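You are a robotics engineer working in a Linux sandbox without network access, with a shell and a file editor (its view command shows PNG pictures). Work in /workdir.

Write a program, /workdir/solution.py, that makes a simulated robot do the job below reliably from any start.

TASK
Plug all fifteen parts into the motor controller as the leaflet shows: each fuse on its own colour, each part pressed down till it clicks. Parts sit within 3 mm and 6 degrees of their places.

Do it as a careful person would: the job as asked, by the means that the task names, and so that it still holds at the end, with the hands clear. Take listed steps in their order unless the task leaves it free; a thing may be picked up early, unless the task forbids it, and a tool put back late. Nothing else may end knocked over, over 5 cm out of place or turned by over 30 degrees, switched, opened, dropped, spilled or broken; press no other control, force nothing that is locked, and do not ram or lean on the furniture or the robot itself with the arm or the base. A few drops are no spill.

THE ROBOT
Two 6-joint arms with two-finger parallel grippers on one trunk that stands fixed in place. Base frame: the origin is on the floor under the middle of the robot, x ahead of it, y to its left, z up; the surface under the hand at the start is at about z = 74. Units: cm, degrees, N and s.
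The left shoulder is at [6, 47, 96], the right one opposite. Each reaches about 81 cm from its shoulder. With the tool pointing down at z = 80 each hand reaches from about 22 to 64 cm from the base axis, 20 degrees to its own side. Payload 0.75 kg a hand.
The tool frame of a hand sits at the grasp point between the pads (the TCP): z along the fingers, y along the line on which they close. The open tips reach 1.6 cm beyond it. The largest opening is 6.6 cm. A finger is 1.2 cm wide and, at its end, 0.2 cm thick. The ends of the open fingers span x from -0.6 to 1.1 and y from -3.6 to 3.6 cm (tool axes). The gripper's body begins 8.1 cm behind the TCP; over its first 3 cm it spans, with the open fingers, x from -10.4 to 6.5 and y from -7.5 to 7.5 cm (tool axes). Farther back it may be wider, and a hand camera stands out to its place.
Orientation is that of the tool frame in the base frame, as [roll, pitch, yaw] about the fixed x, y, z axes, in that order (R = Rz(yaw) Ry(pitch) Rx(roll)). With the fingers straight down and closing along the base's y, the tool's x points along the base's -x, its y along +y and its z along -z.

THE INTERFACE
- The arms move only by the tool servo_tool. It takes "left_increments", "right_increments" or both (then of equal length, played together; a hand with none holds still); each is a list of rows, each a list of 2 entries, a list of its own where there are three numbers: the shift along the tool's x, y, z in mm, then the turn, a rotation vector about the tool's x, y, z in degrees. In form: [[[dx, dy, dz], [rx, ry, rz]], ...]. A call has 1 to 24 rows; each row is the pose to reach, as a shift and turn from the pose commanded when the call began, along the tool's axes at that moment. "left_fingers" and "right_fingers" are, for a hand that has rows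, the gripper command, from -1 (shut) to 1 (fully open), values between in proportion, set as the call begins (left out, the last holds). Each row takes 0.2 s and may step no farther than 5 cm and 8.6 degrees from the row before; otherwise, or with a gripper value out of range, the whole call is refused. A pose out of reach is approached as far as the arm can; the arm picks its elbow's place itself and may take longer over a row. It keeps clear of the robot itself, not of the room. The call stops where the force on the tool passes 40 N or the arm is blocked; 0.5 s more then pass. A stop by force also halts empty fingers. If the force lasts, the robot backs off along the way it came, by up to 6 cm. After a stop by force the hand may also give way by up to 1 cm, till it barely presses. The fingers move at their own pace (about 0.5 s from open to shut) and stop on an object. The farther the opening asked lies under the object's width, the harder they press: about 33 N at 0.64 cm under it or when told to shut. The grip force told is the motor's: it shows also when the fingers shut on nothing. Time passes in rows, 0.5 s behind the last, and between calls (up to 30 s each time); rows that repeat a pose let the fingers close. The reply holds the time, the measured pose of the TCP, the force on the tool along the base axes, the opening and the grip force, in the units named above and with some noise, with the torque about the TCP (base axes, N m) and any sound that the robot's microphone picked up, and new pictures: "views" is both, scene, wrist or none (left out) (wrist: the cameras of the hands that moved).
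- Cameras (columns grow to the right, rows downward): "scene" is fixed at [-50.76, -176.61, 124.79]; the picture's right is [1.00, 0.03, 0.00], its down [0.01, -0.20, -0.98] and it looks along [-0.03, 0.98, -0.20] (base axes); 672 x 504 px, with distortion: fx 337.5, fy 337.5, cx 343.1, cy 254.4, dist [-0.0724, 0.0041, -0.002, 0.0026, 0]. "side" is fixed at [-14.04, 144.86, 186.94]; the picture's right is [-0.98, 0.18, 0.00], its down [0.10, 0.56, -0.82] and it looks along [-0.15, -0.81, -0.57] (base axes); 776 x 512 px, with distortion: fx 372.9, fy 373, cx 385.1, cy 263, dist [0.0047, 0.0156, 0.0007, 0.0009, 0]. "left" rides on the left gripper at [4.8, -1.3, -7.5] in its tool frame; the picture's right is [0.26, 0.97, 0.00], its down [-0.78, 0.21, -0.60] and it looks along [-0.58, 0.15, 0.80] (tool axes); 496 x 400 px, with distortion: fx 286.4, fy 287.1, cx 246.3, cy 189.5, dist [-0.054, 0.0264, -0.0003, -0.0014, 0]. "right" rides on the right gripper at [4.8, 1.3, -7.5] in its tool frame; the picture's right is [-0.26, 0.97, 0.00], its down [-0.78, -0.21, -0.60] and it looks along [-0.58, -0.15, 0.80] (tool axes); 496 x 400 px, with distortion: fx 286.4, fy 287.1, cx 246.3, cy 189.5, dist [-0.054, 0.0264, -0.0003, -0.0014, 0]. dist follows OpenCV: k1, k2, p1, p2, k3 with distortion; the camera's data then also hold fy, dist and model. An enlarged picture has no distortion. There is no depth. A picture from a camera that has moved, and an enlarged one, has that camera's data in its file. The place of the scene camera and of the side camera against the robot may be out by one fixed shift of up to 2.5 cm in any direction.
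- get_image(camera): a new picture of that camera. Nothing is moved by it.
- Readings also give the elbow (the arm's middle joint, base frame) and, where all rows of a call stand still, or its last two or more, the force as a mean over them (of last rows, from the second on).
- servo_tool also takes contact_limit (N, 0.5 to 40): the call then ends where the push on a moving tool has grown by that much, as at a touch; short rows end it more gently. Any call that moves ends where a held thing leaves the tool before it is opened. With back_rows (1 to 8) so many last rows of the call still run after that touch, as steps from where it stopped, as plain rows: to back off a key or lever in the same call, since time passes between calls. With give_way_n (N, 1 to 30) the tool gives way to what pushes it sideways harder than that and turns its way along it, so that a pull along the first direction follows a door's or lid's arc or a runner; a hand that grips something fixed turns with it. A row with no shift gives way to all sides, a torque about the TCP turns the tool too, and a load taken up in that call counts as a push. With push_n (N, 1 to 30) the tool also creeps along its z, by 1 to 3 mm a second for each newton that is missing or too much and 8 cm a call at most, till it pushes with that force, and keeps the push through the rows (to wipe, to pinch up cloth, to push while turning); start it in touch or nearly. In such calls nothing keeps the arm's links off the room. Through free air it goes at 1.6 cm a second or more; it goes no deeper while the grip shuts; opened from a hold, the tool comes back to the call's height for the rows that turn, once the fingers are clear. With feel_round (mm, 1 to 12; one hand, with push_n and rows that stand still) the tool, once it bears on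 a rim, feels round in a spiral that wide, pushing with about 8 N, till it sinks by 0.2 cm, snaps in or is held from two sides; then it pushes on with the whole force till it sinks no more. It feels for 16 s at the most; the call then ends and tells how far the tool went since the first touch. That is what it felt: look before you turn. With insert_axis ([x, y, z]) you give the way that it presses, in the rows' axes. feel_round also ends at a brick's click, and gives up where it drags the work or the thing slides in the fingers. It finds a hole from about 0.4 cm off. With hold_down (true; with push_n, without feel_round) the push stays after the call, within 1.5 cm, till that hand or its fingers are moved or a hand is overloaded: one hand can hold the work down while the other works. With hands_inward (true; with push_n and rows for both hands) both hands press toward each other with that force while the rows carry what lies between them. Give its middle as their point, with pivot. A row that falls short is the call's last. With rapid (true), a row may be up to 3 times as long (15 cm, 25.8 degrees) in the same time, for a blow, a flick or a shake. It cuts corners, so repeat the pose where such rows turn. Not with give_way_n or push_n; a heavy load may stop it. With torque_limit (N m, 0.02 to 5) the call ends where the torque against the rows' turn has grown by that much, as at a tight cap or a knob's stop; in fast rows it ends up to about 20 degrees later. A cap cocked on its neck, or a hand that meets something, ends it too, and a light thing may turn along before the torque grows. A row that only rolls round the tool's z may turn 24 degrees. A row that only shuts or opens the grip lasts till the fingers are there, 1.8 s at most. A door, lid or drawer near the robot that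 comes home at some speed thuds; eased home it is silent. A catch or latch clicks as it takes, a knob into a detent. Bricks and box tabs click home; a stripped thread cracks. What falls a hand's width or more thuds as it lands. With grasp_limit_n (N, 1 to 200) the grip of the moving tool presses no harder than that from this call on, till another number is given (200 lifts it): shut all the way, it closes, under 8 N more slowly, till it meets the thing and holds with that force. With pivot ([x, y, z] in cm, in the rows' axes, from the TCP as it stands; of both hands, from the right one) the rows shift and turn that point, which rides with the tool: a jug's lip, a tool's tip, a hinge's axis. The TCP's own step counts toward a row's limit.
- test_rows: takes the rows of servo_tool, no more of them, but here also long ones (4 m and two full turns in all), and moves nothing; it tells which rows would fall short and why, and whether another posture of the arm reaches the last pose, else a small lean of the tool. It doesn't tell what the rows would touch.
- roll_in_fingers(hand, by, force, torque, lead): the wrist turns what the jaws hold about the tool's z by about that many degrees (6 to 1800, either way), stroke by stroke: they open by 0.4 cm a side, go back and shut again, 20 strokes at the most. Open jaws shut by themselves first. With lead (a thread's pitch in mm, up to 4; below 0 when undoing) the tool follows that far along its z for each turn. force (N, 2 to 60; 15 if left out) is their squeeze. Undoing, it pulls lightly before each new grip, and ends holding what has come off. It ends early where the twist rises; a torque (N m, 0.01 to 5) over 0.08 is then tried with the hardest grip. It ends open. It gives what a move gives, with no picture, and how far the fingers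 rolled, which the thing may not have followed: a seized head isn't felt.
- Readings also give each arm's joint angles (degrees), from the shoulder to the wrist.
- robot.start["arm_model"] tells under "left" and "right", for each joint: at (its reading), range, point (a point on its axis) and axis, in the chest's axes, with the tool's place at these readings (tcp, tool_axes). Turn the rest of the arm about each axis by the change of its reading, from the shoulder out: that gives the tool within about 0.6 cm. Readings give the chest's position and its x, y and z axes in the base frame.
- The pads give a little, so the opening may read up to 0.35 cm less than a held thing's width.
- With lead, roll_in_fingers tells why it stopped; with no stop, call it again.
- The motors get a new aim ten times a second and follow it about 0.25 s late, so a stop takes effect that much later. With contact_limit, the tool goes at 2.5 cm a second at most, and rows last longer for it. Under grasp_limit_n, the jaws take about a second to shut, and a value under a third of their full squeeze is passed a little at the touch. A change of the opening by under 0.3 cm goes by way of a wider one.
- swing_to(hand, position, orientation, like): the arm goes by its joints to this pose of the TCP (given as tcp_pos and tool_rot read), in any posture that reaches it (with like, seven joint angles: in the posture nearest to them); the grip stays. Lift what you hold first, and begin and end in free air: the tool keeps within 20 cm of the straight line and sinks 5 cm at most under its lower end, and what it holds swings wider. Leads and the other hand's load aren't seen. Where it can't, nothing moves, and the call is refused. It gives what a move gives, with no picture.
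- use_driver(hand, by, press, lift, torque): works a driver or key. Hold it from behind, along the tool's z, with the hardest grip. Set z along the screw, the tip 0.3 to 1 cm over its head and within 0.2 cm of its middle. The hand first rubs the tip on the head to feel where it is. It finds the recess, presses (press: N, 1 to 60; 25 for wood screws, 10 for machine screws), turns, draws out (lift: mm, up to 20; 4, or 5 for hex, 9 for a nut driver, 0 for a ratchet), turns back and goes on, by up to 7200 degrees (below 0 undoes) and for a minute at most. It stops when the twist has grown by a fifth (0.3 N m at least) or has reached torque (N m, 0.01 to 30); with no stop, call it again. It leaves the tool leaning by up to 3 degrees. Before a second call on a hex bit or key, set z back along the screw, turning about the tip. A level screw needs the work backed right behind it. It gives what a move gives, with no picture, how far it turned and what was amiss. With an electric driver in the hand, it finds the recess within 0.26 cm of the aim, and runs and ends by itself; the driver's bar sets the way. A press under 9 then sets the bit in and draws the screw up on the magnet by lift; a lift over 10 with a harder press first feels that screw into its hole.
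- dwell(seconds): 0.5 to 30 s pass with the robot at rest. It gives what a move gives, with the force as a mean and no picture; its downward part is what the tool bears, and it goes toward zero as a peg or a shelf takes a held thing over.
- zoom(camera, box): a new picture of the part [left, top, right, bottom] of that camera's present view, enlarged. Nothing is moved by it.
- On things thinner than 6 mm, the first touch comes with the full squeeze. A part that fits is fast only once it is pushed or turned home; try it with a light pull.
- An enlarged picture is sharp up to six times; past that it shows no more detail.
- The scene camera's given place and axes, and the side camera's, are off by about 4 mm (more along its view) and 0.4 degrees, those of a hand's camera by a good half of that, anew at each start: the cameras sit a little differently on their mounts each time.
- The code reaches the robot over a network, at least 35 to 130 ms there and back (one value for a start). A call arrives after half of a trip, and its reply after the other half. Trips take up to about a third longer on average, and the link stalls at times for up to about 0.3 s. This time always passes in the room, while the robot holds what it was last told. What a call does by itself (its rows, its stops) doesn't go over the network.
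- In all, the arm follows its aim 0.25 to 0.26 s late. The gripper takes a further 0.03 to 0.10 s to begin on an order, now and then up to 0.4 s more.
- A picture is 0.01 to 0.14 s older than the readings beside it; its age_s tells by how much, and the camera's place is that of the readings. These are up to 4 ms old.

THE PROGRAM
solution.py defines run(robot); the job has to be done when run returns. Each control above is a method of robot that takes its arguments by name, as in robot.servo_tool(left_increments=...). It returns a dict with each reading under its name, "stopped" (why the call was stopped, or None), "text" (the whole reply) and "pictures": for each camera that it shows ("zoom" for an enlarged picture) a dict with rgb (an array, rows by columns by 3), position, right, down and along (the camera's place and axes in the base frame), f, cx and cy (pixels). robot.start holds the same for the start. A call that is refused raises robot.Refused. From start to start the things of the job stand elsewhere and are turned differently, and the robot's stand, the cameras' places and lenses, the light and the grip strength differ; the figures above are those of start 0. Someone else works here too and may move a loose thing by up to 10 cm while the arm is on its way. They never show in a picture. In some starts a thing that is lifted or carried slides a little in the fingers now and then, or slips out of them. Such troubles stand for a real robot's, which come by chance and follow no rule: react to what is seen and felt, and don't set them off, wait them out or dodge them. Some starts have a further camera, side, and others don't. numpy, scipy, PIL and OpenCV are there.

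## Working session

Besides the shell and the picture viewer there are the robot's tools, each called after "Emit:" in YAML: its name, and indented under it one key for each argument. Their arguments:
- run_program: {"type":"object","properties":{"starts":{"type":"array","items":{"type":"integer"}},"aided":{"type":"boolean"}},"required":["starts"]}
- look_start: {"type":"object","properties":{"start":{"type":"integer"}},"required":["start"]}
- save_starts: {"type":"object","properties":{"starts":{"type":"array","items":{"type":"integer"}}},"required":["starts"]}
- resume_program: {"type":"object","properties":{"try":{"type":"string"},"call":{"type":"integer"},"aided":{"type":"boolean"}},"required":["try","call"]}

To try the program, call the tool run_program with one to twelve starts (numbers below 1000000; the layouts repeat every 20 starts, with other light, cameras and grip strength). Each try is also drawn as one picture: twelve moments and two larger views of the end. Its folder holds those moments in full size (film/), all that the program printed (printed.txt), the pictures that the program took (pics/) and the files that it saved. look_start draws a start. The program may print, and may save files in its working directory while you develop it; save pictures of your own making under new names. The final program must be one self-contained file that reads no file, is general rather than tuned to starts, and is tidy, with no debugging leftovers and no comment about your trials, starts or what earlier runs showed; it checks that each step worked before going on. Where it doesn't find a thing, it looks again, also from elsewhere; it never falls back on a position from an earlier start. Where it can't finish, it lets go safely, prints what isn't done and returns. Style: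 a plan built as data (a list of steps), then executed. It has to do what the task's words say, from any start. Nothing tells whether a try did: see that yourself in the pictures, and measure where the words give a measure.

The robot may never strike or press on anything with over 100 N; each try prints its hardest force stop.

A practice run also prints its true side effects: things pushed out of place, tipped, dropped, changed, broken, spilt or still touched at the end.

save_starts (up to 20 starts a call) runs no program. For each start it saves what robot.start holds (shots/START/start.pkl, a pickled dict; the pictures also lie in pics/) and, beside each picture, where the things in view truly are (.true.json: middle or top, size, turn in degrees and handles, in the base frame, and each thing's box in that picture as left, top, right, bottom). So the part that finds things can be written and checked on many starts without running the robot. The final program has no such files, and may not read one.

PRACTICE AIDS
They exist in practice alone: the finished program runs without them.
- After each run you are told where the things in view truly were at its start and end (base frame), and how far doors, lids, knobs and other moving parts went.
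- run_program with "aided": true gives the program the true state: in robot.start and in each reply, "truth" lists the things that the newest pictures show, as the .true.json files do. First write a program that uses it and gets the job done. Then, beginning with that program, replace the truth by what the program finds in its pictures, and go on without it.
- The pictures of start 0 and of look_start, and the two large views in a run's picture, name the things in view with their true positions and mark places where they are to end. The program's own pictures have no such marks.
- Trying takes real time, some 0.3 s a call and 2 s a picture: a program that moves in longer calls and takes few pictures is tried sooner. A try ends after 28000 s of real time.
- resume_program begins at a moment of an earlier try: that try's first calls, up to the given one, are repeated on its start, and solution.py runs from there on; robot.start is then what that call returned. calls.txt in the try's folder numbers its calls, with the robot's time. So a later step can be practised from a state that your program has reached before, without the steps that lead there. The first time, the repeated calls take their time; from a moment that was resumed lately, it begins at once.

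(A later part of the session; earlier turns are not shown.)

Emit:
run_program:
  starts: [41,49,55,57,43,60]

```text
start 41: the program ran to its end; ended at 517 s after 363 calls; force stops 0; side effects: none; picture: runs/043_start41/film.png
truly, at the start (base frame, cm): processor module middle [49.0, -24.3, 76.1], turned -90.0 degrees; display module middle [63.0, 24.5, 76.2], turned -90.0 degrees; terminal plug middle [63.0, -17.3, 76.5], turned -90.0 degrees; terminal plug middle [63.0, -22.6, 76.5], turned -90.0 degrees; terminal plug middle [63.0, -27.9, 76.5], turned -90.0 degrees; plug-in relay middle [49.0, 25.0, 77.3], turned -90.0 degrees; plug-in relay middle [49.0, 17.5, 77.3], turned -90.0 degrees; red fuse middle [56.0, -22.6, 76.2], turned -90.0 degrees; blue fuse middle [56.0, -27.9, 76.2], turned -90.0 degrees; yellow fuse middle [56.0, -17.3, 76.2], turned -90.0 degrees; encoder knob middle [63.0, 17.0, 76.8], turned -90.0 degrees; encoder knob middle [49.0, -17.3, 76.8], turned -90.0 degrees; cup carrier middle [52.5, 59.5, 76.9], turned -90.0 degrees; cup practice board middle [56.0, 61.0, 75.5], turned -90.0 degrees; black patch lead middle [44.8, -44.3, 74.3]; controller main board middle [55.0, -0.5, 76.7], turned -90.0 degrees
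truly, at the end (base frame, cm): processor module middle [49.8, 8.0, 77.5], turned -91.0 degrees; display module middle [49.7, 0.6, 77.5], turned -91.0 degrees; terminal plug middle [60.3, 0.4, 77.8], turned -91.0 degrees; terminal plug middle [63.0, -22.6, 76.5], turned -90.0 degrees; terminal plug middle [63.0, -27.9, 76.5], turned -90.0 degrees; plug-in relay middle [49.0, 25.0, 77.3], turned -90.0 degrees; plug-in relay middle [49.0, 17.5, 77.3], turned -90.0 degrees; red fuse middle [56.0, -22.6, 76.2], turned -90.0 degrees; blue fuse middle [56.0, -27.9, 76.2], turned -90.0 degrees; yellow fuse middle [56.0, -17.3, 76.2], turned -90.0 degrees; encoder knob middle [49.6, -5.2, 78.1], turned -91.0 degrees; encoder knob middle [49.5, -10.0, 78.1], turned -90.0 degrees; small black lid middle [46.8, 35.4, 75.8], turned -90.0 degrees; small black lid middle [58.5, 35.6, 75.8], turned -90.0 degrees; black patch plug middle [54.9, -39.8, 74.6], turned -90.0 degrees; small black lid middle [47.5, 44.7, 75.8], turned -90.0 degrees
calls 364 real 1095 cpu 120 clicks 5

start 49: the program ran to its end; ended at 367 s after 285 calls; force stops 0; side effects: none; picture: runs/043_start49/film.png
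truly, at the start (base frame, cm): processor module middle [49.0, -24.3, 76.1], turned -90.0 degrees; display module middle [63.0, 24.5, 76.2], turned -90.0 degrees; driver module middle [56.0, 26.9, 76.4], turned -90.0 degrees; driver module middle [56.0, 21.6, 76.4], turned -90.0 degrees; driver module middle [56.0, 16.3, 76.4], turned -90.0 degrees; terminal plug middle [63.0, -17.3, 76.5], turned -90.0 degrees; terminal plug middle [63.0, -22.6, 76.5], turned -90.0 degrees; terminal plug middle [63.0, -27.9, 76.5], turned -90.0 degrees; plug-in relay middle [49.0, 25.0, 77.3], turned -90.0 degrees; plug-in relay middle [49.0, 17.5, 77.3], turned -90.0 degrees; red fuse middle [56.0, -22.6, 76.2], turned -90.0 degrees; blue fuse middle [56.0, -27.9, 76.2], turned -90.0 degrees; yellow fuse middle [56.0, -17.3, 76.2], turned -90.0 degrees; encoder knob middle [63.0, 17.0, 76.8], turned -90.0 degrees; encoder knob middle [49.0, -17.3, 76.8], turned -90.0 degrees; cup carrier middle [52.5, 59.5, 76.9], turned -90.0 degrees
truly, at the end (base frame, cm): processor module middle [49.8, 7.9, 77.5], turned -91.0 degrees; display module middle [49.6, 0.5, 77.5], turned -91.0 degrees; driver module middle [56.0, 26.9, 76.4], turned -90.0 degrees; driver module middle [56.0, 21.6, 76.4], turned -90.0 degrees; driver module middle [56.0, 16.3, 76.4], turned -90.0 degrees; terminal plug middle [60.2, 0.2, 77.8], turned -91.0 degrees; terminal plug middle [63.0, -22.6, 76.5], turned -90.0 degrees; terminal plug middle [63.0, -27.9, 76.5], turned -90.0 degrees; plug-in relay middle [49.0, 25.0, 77.3], turned -90.0 degrees; plug-in relay middle [49.0, 17.5, 77.3], turned -90.0 degrees; red fuse middle [56.0, -22.6, 76.2], turned -90.0 degrees; blue fuse middle [56.0, -27.9,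 76.2], turned -90.0 degrees; yellow fuse middle [56.0, -17.3, 76.2], turned -90.0 degrees; encoder knob middle [49.5, -5.3, 78.1], turned -90.0 degrees; encoder knob middle [49.4, -10.1, 78.1], turned -91.0 degrees; small black lid middle [46.8, 35.4, 75.8], turned -90.0 degrees
calls 286 real 832 cpu 72 clicks 5

start 55: the program ran to its end; ended at 369 s after 280 calls; force stops 0; side effects: none; picture: runs/043_start55/film.png
truly, at the start (base frame, cm): processor module middle [49.0, -24.3, 76.1], turned -90.0 degrees; display module middle [63.0, 24.5, 76.2], turned -90.0 degrees; driver module middle [56.0, 26.9, 76.4], turned -90.0 degrees; driver module middle [56.0, 21.6, 76.4], turned -90.0 degrees; driver module middle [56.0, 16.3, 76.4], turned -90.0 degrees; terminal plug middle [63.0, -17.3, 76.5], turned -90.0 degrees; terminal plug middle [63.0, -22.6, 76.5], turned -90.0 degrees; terminal plug middle [63.0, -27.9, 76.5], turned -90.0 degrees; plug-in relay middle [49.0, 25.0, 77.3], turned -90.0 degrees; plug-in relay middle [49.0, 17.5, 77.3], turned -90.0 degrees; red fuse middle [56.0, -22.6, 76.2], turned -90.0 degrees; blue fuse middle [56.0, -27.9, 76.2], turned -90.0 degrees; yellow fuse middle [56.0, -17.3, 76.2], turned -90.0 degrees; encoder knob middle [63.0, 17.0, 76.8], turned -90.0 degrees; encoder knob middle [49.0, -17.3, 76.8], turned -90.0 degrees; controller main board middle [55.0, -0.5, 76.7], turned -90.0 degrees
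truly, at the end (base frame, cm): processor module middle [49.9, 7.9, 77.4], turned -91.0 degrees; display module middle [49.7, 0.5, 77.5], turned -91.0 degrees; driver module middle [56.0, 26.9, 76.4], turned -90.0 degrees; driver module middle [56.0, 21.6, 76.4], turned -90.0 degrees; driver module middle [56.0, 16.3, 76.4], turned -90.0 degrees; plug-in relay middle [49.0, 25.0, 77.3], turned -90.0 degrees; plug-in relay middle [49.0, 17.5, 77.3], turned -90.0 degrees; blue fuse middle [56.0, -27.9, 76.2], turned -90.0 degrees; yellow fuse middle [56.0, -17.3, 76.2], turned -90.0 degrees; encoder knob middle [49.6, -5.3, 78.1], turned -91.0 degrees; encoder knob middle [49.6, -10.1, 78.1], turned -95.0 degrees; small black lid middle [46.8, 35.4, 75.8], turned -90.0 degrees; small black lid middle [58.5, 35.6, 75.8], turned -90.0 degrees; black patch lead middle [44.8, -44.3, 74.3]; small black lid middle [47.5, 44.7, 75.8], turned -90.0 degrees; small black lid middle [59.0, 45.0, 75.8], turned -90.0 degrees
calls 281 real 769 cpu 54 clicks 5

start 57: the program ran to its end; ended at 367 s after 275 calls; force stops 0; side effects: none; picture: runs/043_start57/film.png
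truly, at the start (base frame, cm): processor module middle [49.0, -24.3, 76.1], turned -90.0 degrees; display module middle [63.0, 24.5, 76.2], turned -90.0 degrees; terminal plug middle [63.0, -17.3, 76.5], turned -90.0 degrees; terminal plug middle [63.0, -22.6, 76.5], turned -90.0 degrees; terminal plug middle [63.0, -27.9, 76.5], turned -90.0 degrees; plug-in relay middle [49.0, 25.0, 77.3], turned -90.0 degrees; plug-in relay middle [49.0, 17.5, 77.3], turned -90.0 degrees; red fuse middle [56.0, -22.6, 76.2], turned -90.0 degrees; blue fuse middle [56.0, -27.9, 76.2], turned -90.0 degrees; yellow fuse middle [56.0, -17.3, 76.2], turned -90.0 degrees; encoder knob middle [49.0, -17.3, 76.8], turned -90.0 degrees; cup carrier middle [52.5, 59.5, 76.9], turned -90.0 degrees; cup practice board middle [56.0, 61.0, 75.5], turned -90.0 degrees; carrier handle middle [66.5, 59.5, 81.1], turned -90.0 degrees; controller main board middle [55.0, -0.5, 76.7], turned -90.0 degrees; controller kit board middle [56.0, -0.5, 75.0], turned -90.0 degrees
truly, at the end (base frame, cm): processor module middle [49.9, 8.0, 77.4], turned -91.0 degrees; display module middle [49.8, 0.5, 77.5], turned -91.0 degrees; terminal plug middle [60.4, 0.3, 77.8], turned -91.0 degrees; terminal plug middle [63.0, -22.6, 76.5], turned -90.0 degrees; terminal plug middle [63.0, -27.9, 76.5], turned -90.0 degrees; plug-in relay middle [49.0, 25.0, 77.3], turned -90.0 degrees; plug-in relay middle [49.0, 17.5, 77.3], turned -90.0 degrees; blue fuse middle [56.0, -27.9, 76.2], turned -90.0 degrees; yellow fuse middle [56.0, -17.3, 76.2], turned -90.0 degrees; encoder knob middle [49.7, -5.3, 78.1], turned -93.0 degrees; encoder knob middle [49.6, -10.1, 78.1], turned -91.0 degrees; small black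 lid middle [46.8, 35.4, 75.8], turned -90.0 degrees; small black lid middle [58.5, 35.6, 75.8], turned -90.0 degrees; black patch plug middle [54.9, -39.8, 74.6], turned -90.0 degrees; black patch lead middle [44.8, -44.3, 74.3]; small black lid middle [47.5, 44.7, 75.8], turned -90.0 degrees
calls 276 real 775 cpu 51 clicks 5

start 43: the program ran to its end; ended at 362 s after 281 calls; force stops 0; side effects: none; picture: runs/043_start43/film.png
truly, at the start (base frame, cm): processor module middle [49.0, -24.3, 76.1], turned -90.0 degrees; display module middle [63.0, 24.5, 76.2], turned -90.0 degrees; driver module middle [56.0, 26.9, 76.4], turned -90.0 degrees; driver module middle [56.0, 21.6, 76.4], turned -90.0 degrees; driver module middle [56.0, 16.3, 76.4], turned -90.0 degrees; terminal plug middle [63.0, -17.3, 76.5], turned -90.0 degrees; terminal plug middle [63.0, -22.6, 76.5], turned -90.0 degrees; terminal plug middle [63.0, -27.9, 76.5], turned -90.0 degrees; plug-in relay middle [49.0, 25.0, 77.3], turned -90.0 degrees; plug-in relay middle [49.0, 17.5, 77.3], turned -90.0 degrees; red fuse middle [56.0, -22.6, 76.2], turned -90.0 degrees; blue fuse middle [56.0, -27.9, 76.2], turned -90.0 degrees; yellow fuse middle [56.0, -17.3, 76.2], turned -90.0 degrees; encoder knob middle [63.0, 17.0, 76.8], turned -90.0 degrees; encoder knob middle [49.0, -17.3, 76.8], turned -90.0 degrees; controller main board middle [55.0, -0.5, 76.7], turned -90.0 degrees
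truly, at the end (base frame, cm): processor module middle [49.9, 8.1, 77.4], turned -91.0 degrees; display module middle [49.7, 0.7, 77.5], turned -92.0 degrees; driver module middle [56.0, 26.9, 76.4], turned -90.0 degrees; driver module middle [56.0, 21.6, 76.4], turned -90.0 degrees; driver module middle [56.0, 16.3, 76.4], turned -90.0 degrees; terminal plug middle [60.3, 0.4, 77.8], turned -91.0 degrees; terminal plug middle [63.0, -22.6, 76.5], turned -90.0 degrees; terminal plug middle [63.0, -27.9, 76.5], turned -90.0 degrees; plug-in relay middle [49.0, 25.0, 77.3], turned -90.0 degrees; plug-in relay middle [49.0, 17.5, 77.3], turned -90.0 degrees; red fuse middle [56.0, -22.6, 76.2], turned -90.0 degrees; blue fuse middle [56.0, -27.9, 76.2], turned -90.0 degrees; yellow fuse middle [56.0, -17.3, 76.2], turned -90.0 degrees; encoder knob middle [49.5, -5.2, 78.1], turned -91.0 degrees; encoder knob middle [49.4, -10.0, 78.1], turned -92.0 degrees; small black lid middle [46.8, 35.4, 75.8], turned -90.0 degrees
calls 282 real 792 cpu 66 clicks 5

start 60: the program ran to its end; ended at 369 s after 287 calls; force stops 0; side effects: none; picture: runs/043_start60/film.png
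truly, at the start (base frame, cm): processor module middle [49.0, -24.3, 76.1], turned -90.0 degrees; display module middle [63.0, 24.5, 76.2], turned -90.0 degrees; terminal plug middle [63.0, -17.3, 76.5], turned -90.0 degrees; terminal plug middle [63.0, -22.6, 76.5], turned -90.0 degrees; terminal plug middle [63.0, -27.9, 76.5], turned -90.0 degrees; plug-in relay middle [49.0, 25.0, 77.3], turned -90.0 degrees; plug-in relay middle [49.0, 17.5, 77.3], turned -90.0 degrees; red fuse middle [56.0, -22.6, 76.2], turned -90.0 degrees; blue fuse middle [56.0, -27.9, 76.2], turned -90.0 degrees; yellow fuse middle [56.0, -17.3, 76.2], turned -90.0 degrees; encoder knob middle [63.0, 17.0, 76.8], turned -90.0 degrees; encoder knob middle [49.0, -17.3, 76.8], turned -90.0 degrees; cup carrier middle [52.5, 59.5, 76.9], turned -90.0 degrees; controller main board middle [55.0, -0.5, 76.7], turned -90.0 degrees; controller kit board middle [56.0, -0.5, 75.0], turned -90.0 degrees; black patch lead middle [44.8, -44.3, 74.3]
truly, at the end (base frame, cm): processor module middle [49.8, 7.9, 77.4], turned -91.0 degrees; display module middle [49.6, 0.4, 77.6], turned -91.0 degrees; terminal plug middle [60.2, 0.3, 77.8], turned -91.0 degrees; terminal plug middle [63.0, -22.6, 76.5], turned -90.0 degrees; terminal plug middle [63.0, -27.9, 76.5], turned -90.0 degrees; plug-in relay middle [49.0, 25.0, 77.3], turned -90.0 degrees; plug-in relay middle [49.0, 17.5, 77.3], turned -90.0 degrees; blue fuse middle [56.0, -27.9, 76.2], turned -90.0 degrees; yellow fuse middle [56.0, -17.3, 76.2], turned -90.0 degrees; encoder knob middle [49.5, -5.4, 78.1], turned -90.0 degrees; encoder knob middle [49.4, -10.2, 78.1], turned -91.0 degrees; small black lid middle [46.8, 35.4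, 75.8], turned -90.0 degrees; small black lid middle [58.5, 35.6, 75.8], turned -90.0 degrees; black patch plug middle [54.9, -39.8, 74.6], turned -90.0 degrees; black patch lead middle [44.8, -44.3, 74.3]; small black lid middle [47.5, 44.7, 75.8], turned -90.0 degrees
calls 288 real 742 cpu 52 clicks 5
```

```bash
cd /workdir && for s in 41 49 55 57 43 60; do echo "-- $s"; grep -E "While|released|LAID|SILENT| home " runs/043_start$s/out.txt | tr -s ' ' | cut -c1-150; done; cat src/c_vision.py
```

```text
-- 41
58 released [ 2.5 4.1 0.6 -0.3 -0.6 0.4]
93 home True 21
99 released [-0. -0.4 0.9 -0.6 -0.1 -0.2]
126 released [ 1.3 0.7 0.1 -0.8 -0.9 -0.4]
170 home False SILENT 31
While trying to plug a processor into PROCESSOR: the processor has turned in the fingers
190 LAID DOWN
236 home True 21
242 released [ 0.3 0.2 1.2 3.2 -1.1 0.9]
275 home True 21
281 released [-0.6 0.2 0.4 0.1 0.2 0.5]
312 home True 17
318 released [ 0.2 0. 0. 0.6 -1.2 -0.1]
355 home True 17
361 released [ 0. -0. -0.3 0.4 -0.7 0. ]
-- 49
57 released [ 1.7 -0.4 0.6 0. -0.5 -0.9]
91 home True 21
97 released [ 0.5 0.4 0.8 0.4 -1. -1.5]
123 released [-0.6 -1.2 0.2 -0.6 -0.8 -0.2]
159 home True 21
165 released [ 0.1 0.2 1.4 3.2 -0.1 0.5]
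207 home True 21
213 released [-0.7 0.2 0.4 0.2 0.4 0.2]
242 home True 17
248 released [ 0.2 -0.1 0. 0.4 -1.2 -0.3]
277 home True 17
283 released [ 0. 0. 0.1 0.2 -1.4 -0.1]
-- 55
57 released [ 1.9 -1.8 0.4 -0. -0.4 -0.9]
92 home True 21
98 released [ 0.3 0.4 0.8 0.2 -1.4 0.2]
124 released [ 1.3 1.2 -0.3 -0.9 -0.6 -0.2]
159 home True 21
165 released [ 0.2 0.2 0.3 0.6 -0.5 0.2]
196 home True 21
202 released [-0.5 0.2 0.5 0.4 -0.6 -0.1]
237 home True 17
243 released [ 0.1 0.2 -0. 0.9 -0.6 0.5]
272 home True 17
278 released [ 0.1 0.1 -0.3 0.1 -1.7 -0.1]
-- 57
58 released [ 1.1 0.3 0.3 -0.1 0.1 -1.2]
92 home True 17
98 released [ 0. -0.3 0.7 0. -0.1 -0.4]
125 released [ 0.5 0.3 -0.1 -0.9 -0.7 0.1]
160 home True 21
166 released [0. 0.1 0.6 0.8 0.1 0.5]
197 home True 21
203 released [-0.6 0.2 0.3 0.2 0.2 0.2]
232 home True 17
238 released [ 0.2 0.1 -0.1 0.5 -1. -0. ]
267 home True 17
273 released [ 0.2 0. -0.3 -0.1 -1.8 0.4]
-- 43
57 released [ 1. 1.2 0.5 0.1 -0.5 0.9]
93 home True 21
99 released [ 0.4 0.5 0.9 0.4 -1.3 -0.8]
125 released [ 0.7 0.4 -0.2 -0.9 -0.4 -0.1]
162 home True 21
168 released [ 0.2 0.1 0.6 1.1 -1. 0.6]
201 home True 21
207 released [-0.6 0.1 0.4 -0.5 0. 0.1]
239 home True 17
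245 released [ 0.1 0.2 0. 0.7 -0.9 -0.1]
273 home True 17
279 released [ 0.2 0.1 -0.1 -0.1 -1.6 -0. ]
-- 60
56 released [ 2. 1.9 0.4 -0.1 -0.6 -0.1]
91 home True 21
97 released [ 0.3 0.4 1.1 0.1 -2.6 -0. ]
123 released [ 2.1 1.2 -0.2 -0.7 -1.1 0.2]
161 home True 21
167 released [ 0.1 0.1 0.6 1.2 -0.7 0.6]
195 home True 17
While trying to plug a display into DISPLAY: stopped in row 1 (left hand): the held thing left the tool; the commanded pose is now the measured one
245 home True 17
251 released [ 0.2 0.1 -0.1 0.6 -0.9 0.2]
279 home True 17
285 released [ 0.1 0.1 -0.3 0.4 -1.1 -0.2]
# ---------------------------------------------------------------------------
# Vision: draw the model as a camera would see it, and fit its edges to the picture
# ---------------------------------------------------------------------------

NEAR = 0.8
SWEEP_FROM = 26
UNLIKE = 12.0
SHEEN, USUAL_SURROUNDINGS = 0.2, np.array([115, 100, 82])


def tones(rgb):
    """Colours, scaled so that light, shade and gloss count for little."""
    rgb = np.asarray(rgb, np.float32) + 20
    logs = np.log(rgb + rgb.mean(-1, keepdims=True))
    brightness = logs.mean(-1, keepdims=True)
    return (logs - brightness) / 0.065 + brightness / 0.55


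def unlikeness(tones_a, tones_b):
    return np.minimum(np.sum((tones_a - tones_b) ** 2, -1), UNLIKE)


class View:
    """An undistorted picture, the pose of its camera, and the items that were in the hands at the time."""

    def __init__(self, picture, camera):
        self.smooth = cv2.GaussianBlur(picture["rgb"].astype(np.float32), (0, 0), 0.8)
        self.height, self.width = self.smooth.shape[:2]
        self.f = picture["f"]
        self.centre = np.array([picture["cx"], picture["cy"]])
        self.camera = camera
        self.foreground = []

    def around(self, point, radius):
        """The part of the view that shows a ball; None if its middle is out of sight."""
        local = apply(inverse(self.camera), point)
        if local[2] < NEAR or not self.inside(self.pixels(local)):
            return None
        half = radius * self.f / local[2] + 12
        left, top = np.maximum(self.pixels(local) - half, 0).astype(int)
        right, bottom = (self.pixels(local) + half).astype(int)
        part = copy(self)
        part.smooth, part.centre = self.smooth[top:bottom, left:right], self.centre - [left, top]
        part.height, part.width = part.smooth.shape[:2]
        return part

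    def shrunk(self, factor):
        small = copy(self)
        small.smooth = cv2.resize(self.smooth, None, fx=factor, fy=factor, interpolation=cv2.INTER_AREA)
        small.f, small.centre = self.f * factor, (self.centre + 0.5) * factor - 0.5
        small.height, small.width = small.smooth.shape[:2]
        return small

    def pixels(self, local):
        return local[..., :2] / local[..., 2:] * self.f + self.centre

    def project(self, points):
        return self.pixels(apply(inverse(self.camera), points))

    def on_level(self, pixels, z):
        """Where the rays through these pixels meet the level plane at z."""
        flat = (np.asarray(pixels, float) - self.centre) / self.f
        rays = np.concatenate([flat, np.ones_like(flat[..., :1])], -1) @ self.camera[:3, :3].T
        return self.camera[:3, 3] + rays * (z - self.camera[2, 3]) / np.minimum(rays[..., 2:], -1e-6)

    def inside(self, pixels, margin=0):
        return np.all((pixels >= margin) & (pixels <= [self.width - 1 - margin, self.height - 1 - margin]), -1)


def clipped(corners):
    """The part of a polygon that lies in front of the camera."""
    result = []
    for a, b in zip(corners, np.roll(corners, -1, 0)):
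        if a[2] >= NEAR:
            result.append(a)
        if (a[2] >= NEAR) != (b[2] >= NEAR):
            result.append(a + (b - a) * (NEAR - a[2]) / (b[2] - a[2]))
    return np.array(result)


class Drawing:
    """Which face of which item shows at each pixel of a view. An item is (shape, pose)."""

    def __init__(self, view, items):
        self.view, self.items = view, items
        self.face = np.full((view.height, view.width), -1, np.int32)
        self.nearness = np.zeros(self.face.shape, np.float32)
        self.offsets = np.r_[0, np.cumsum([len(shape.paints) for shape, _ in items])]
        self.colours = np.vstack([shape.colours(frame) for shape, frame in items] + [[np.nan] * 3])
        self.planes = np.zeros((len(self.colours), 3))
        self.columns = ((np.arange(view.width) - view.centre[0]) / view.f).astype(np.float32)
        self.rows = ((np.arange(view.height) - view.centre[1]) / view.f).astype(np.float32)[:, None]
        for (shape, frame), offset in zip(items, self.offsets):
            self._draw(shape, inverse(view.camera) @ frame, offset)
        self.gain = self._gain()
        self.sheen = SHEEN * (view.smooth[::6, ::6].mean((0, 1)) - USUAL_SURROUNDINGS * self.gain)
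        self.colours = self.lit(self.colours)

    def _draw(self, shape, local, offset):
        view, first = self.view, shape.first
        points = apply(local, shape.points)
        normals = shape.normals @ local[:3, :3].T
        distance = np.sum(normals * points[first[:-1]], 1)
        pixels = view.pixels(np.c_[points[:, :2], np.maximum(points[:, 2], 1e-3)])
        cut = np.minimum.reduceat(points[:, 2], first[:-1]) < NEAR
        ahead = np.maximum.reduceat(points[:, 2], first[:-1]) > NEAR
        within = np.all((np.maximum.reduceat(pixels, first[:-1]) >= 0)
                        & (np.minimum.reduceat(pixels, first[:-1]) < [view.width, view.height]), 1)
        for face in np.flatnonzero((distance < -1e-3) & ahead & (within | cut)):
            span = slice(first[face], first[face + 1])
            outline = view.pixels(clipped(points[span])) if cut[face] else pixels[span]
            left, top = np.maximum(np.floor(outline.min(0)), 0).astype(int)
            right, bottom = np.minimum(np.ceil(outline.max(0)) + 1, [view.width, view.height]).astype(int)
            if left >= right or top >= bottom:
                continue
            mask = np.zeros((bottom - top, right - left), np.uint8)
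            cv2.fillPoly(mask, [np.round((outline - [left, top]) * 16).astype(np.int32)], 1, shift=4)
            plane = self.planes[offset + face] = normals[face] / distance[face]
            a, b, c = plane.astype(np.float32)
            nearness = a * self.columns[left:right] + (b * self.rows[top:bottom] + c)
            nearness = np.minimum(nearness, np.float32(1 / max(points[span, 2].min(), NEAR)))
            shows = (nearness > self.nearness[top:bottom, left:right]) & mask.view(bool)
            np.copyto(self.nearness[top:bottom, left:right], nearness, where=shows)
            np.copyto(self.face[top:bottom, left:right], offset + face, where=shows)

    def _gain(self):
        """The picture's brightness and colour cast against the model's colours."""
        drawn = self.colours[self.face[::6, ::6]].reshape(-1, 3)
        usable = drawn.sum(1) > 150
        if usable.sum() < 20:
            return np.ones(3)
        return np.median(self.view.smooth[::6, ::6].reshape(-1, 3)[usable] / drawn[usable], 0)

    def lit(self, colours):
        """Colours in this picture's light, with the sheen of the surroundings on them."""
        return np.clip(colours * self.gain + self.sheen, 0, 255)

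    def mask(self, item):
        """The pixels that lie well inside an item's outline."""
        shows = (self.face >= self.offsets[item]) & (self.face < self.offsets[item + 1])
        return cv2.erode(shows.astype(np.uint8), np.ones((3, 3))) > 0

    def misfit(self):
        """How unlike the picture each pixel is; not a number where the model gives no colour."""
        return unlikeness(tones(self.view.smooth), tones(cv2.GaussianBlur(self.colours[self.face], (5, 5), 1.4)))

    def face_at(self, pixels):
        at = np.round(pixels).astype(int)
        return self.face[at[:, 1], at[:, 0]]

    def edge_points(self, item, spacing):
        """Points on the item's visible edges: places, normals in the picture, colour steps."""
        view, (shape, frame), offset = self.view, self.items[item], self.offsets[item]
        points = apply(inverse(view.camera) @ frame, shape.points)
        edges = np.flatnonzero(self.planes[offset + shape.face_of].any(1))
        start, end = points[edges], points[shape.next[edges]]
        ahead = np.maximum(start[:, 2], end[:, 2]) > NEAR + 0.1
        edges, start, end = edges[ahead], start[ahead], end[ahead]
        for near, far in ((start, end), (end, start)):
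            cut = near[:, 2] < NEAR
            near[cut] += (far[cut] - near[cut]) * (NEAR - near[cut, 2:]) / (far[cut, 2:] - near[cut, 2:])
        along = view.pixels(end) - view.pixels(start)
        counts = (length(along) / spacing).astype(int)
        edge = np.repeat(np.arange(len(edges)), counts)
        share = ((np.arange(len(edge)) - np.repeat(np.cumsum(counts) - counts, counts) + 1) / (counts[edge] + 1))
        share = share * start[edge, 2] / (share * start[edge, 2] + (1 - share) * end[edge, 2])
        local = start[edge] + (end[edge] - start[edge]) * share[:, None]
        keep = view.inside(view.pixels(local), 6)
        edge, local = edge[keep], local[keep]
        pixels = view.pixels(local)
        normals = along[edge][:, ::-1] * [-1, 1] / length(along[edge])[:, None]
        own = offset + shape.face_of[edges[edge]]
        other = self.face_at(pixels + 1.6 * normals)
        behind = np.sum(self.planes[other] * local, 1)
        steps = tones(self.colours[other]) - tones(self.colours[own])
        keep = (self.face_at(pixels - 1.6 * normals) == own) & (behind < 1.0001) & (length(steps) > 0.6)
        return apply(view.camera, local[keep]), normals[keep], steps[keep]


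class Edges:
    """Edge points of the model, each with the likeliest matching edges in the picture."""

    def __init__(self, drawing, movers, reach, spacing):
        view = self.view = drawing.view
        found = [drawing.edge_points(item, spacing) for item in movers]
        self.points, self.normals, steps = (np.vstack(part) for part in zip(*found))
        self.pixels = view.project(self.points)
        self.offsets = self.scores = np.zeros((len(self.points), 1))
        self.weights = np.minimum(length(steps) / 2.5, 1)
        if len(self.points):
            (self._sweep if reach >= SWEEP_FROM else self._search)(steps, reach)

    def _sweep(self, steps, reach):
        """Shift all points together over the picture, and take the shift at which most of them meet edges."""
        small = tones(cv2.GaussianBlur(self.view.smooth, (0, 0), 2.0)[::2, ::2])
        slopes = np.concatenate(np.gradient(small, axis=(1, 0)), -1)
        half = reach // 2
        slopes = np.pad(slopes / (length(slopes)[..., None] + 0.2), ((half, half), (half, half), (0, 0)))
        patterns = (self.normals[:, :, None] * unit(steps)[:, None]).reshape(-1, 6) * self.weights[:, None]
        some = slice(None, None, len(patterns) // 400 + 1)
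        total = sum(np.maximum(slopes[row:row + 2 * half + 1, column:column + 2 * half + 1] @ pattern, 0) ** 2
                    for (column, row), pattern in zip(np.round(self.pixels[some] / 2).astype(int),
                                                      patterns[some].astype(np.float32)))
        shifts = np.stack(np.meshgrid(*[np.arange(-half, half + 1) * 2] * 2), -1)
        best = shifts.reshape(-1, 2)[np.argmax(total * (1 - 0.15 * length(shifts) / reach))]
        self.offsets = (self.normals @ best)[:, None]
        self.scores = np.ones_like(self.offsets)

    def _search(self, steps, reach):
        """Look along each point's normal for steps of the expected colour."""
        offsets = np.arange(-reach - 3, reach + 4)
        lines = self.pixels[:, None] + self.normals[:, None] * offsets[:, None]
        sideways = self.normals[:, None, ::-1] * [1, -1]
        profile = tones(np.mean([cv2.remap(self.view.smooth, (lines + side * sideways).astype(np.float32), None,
                                           cv2.INTER_LINEAR, borderMode=cv2.BORDER_REPLICATE)
                                 for side in (-1.5, 0, 1.5)], 0))
        size = length(steps)[:, None]
        change = profile[:, 2:] - profile[:, :-2]
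        slope = np.einsum("ntc,nc->nt", change, steps / size)
        before, at, after = slope[:, 1:-3], slope[:, 2:-2], slope[:, 3:-1]
        wide = profile[:, 5:-1] - profile[:, 1:-5]
        likeness = np.clip((before + after) / (length(wide) + 0.04), 0, 1) ** 4
        scores = np.clip((before + after - 0.15) / (0.5 * size), 0, 1) * likeness * ((at > before) & (at >= after))
        peaks = offsets[3:-3] + 0.5 * (after - before) / np.maximum(2 * at - before - after, 1e-3)
        best = np.argsort(-scores, 1)[:, :4]
        self.scores = np.take_along_axis(scores, best, 1)
        self.offsets = np.where(self.scores > 0, np.take_along_axis(peaks, best, 1), 0)

    def match(self, motion, anchor, blur):
        """After a motion: each point's miss in pixels, its match, and its slope per twist at the anchor."""
        camera = self.view.camera
        points = apply(motion, self.points)
        local = apply(inverse(camera), points)
        misses = self.offsets - np.sum((self.view.pixels(local) - self.pixels) * self.normals, 1)[:, None]
        chances = self.scores * np.exp(-0.5 * (misses / blur) ** 2)
        total = chances.sum(1)
        inward = -np.sum(self.normals * local[:, :2], 1) / local[:, 2]
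        slope = np.c_[self.normals, inward] * self.view.f / local[:, 2:] @ camera[:3, :3].T @ anchor[:3, :3]
        slope = np.c_[slope, np.cross(apply(inverse(anchor), points), slope)]
        return (chances * misses).sum(1) / (total + 1e-9), total / (total + 0.15) * 1.15, slope


@dataclass
class Fit:
    motion: np.ndarray
    score: float
    points: int
    information: np.ndarray


def align(scenes, movers, anchor, freedom, reaches=(10, 4), spacing=5):
    """Find the rigid motion that lays some items' edges on those in the pictures.

    scenes: (view, items) pairs; movers: the items that move; freedom: covariance of the
    motion in the anchor's frame; reaches: how many pixels are searched, pass by pass.
    """
    prior = np.linalg.inv(freedom)
    twist, score, count, information = np.zeros(6), 0.0, 0, prior
    motion = np.eye(4)
    for reach in reaches:
        undo = inverse(motion)
        sets = [Edges(Drawing(view, [(shape, motion @ frame if i in movers else frame)
                                     for i, (shape, frame) in enumerate(items)]), movers, reach, spacing)
                for view, items in scenes]
        weights = np.concatenate([edges.weights for edges in sets])
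        count = len(weights)
        if count < 8:
            return Fit(np.eye(4), 0.0, count, prior)
        sharpest = 20.0 if reach >= SWEEP_FROM else 1.0
        for blur in np.r_[np.geomspace(reach * 0.6, sharpest, 4 + int(reach / sharpest) // 2), sharpest, sharpest]:
            matches = [edges.match(motion @ undo, anchor @ shift(*twist[:3]), blur) for edges in sets]
            misses, match, slope = (np.concatenate(part) for part in zip(*matches))
            weighted = slope.T * (match * weights / blur ** 2)
            information = weighted @ slope + prior
            step = np.linalg.solve(information, weighted @ misses - prior @ twist)
            twist = to_twist(moved(from_twist(twist), step))
            motion = anchor @ from_twist(twist) @ inverse(anchor)
        score = float(np.minimum(match, 1) @ weights / weights.sum())
    return Fit(motion, score, count, information)
```

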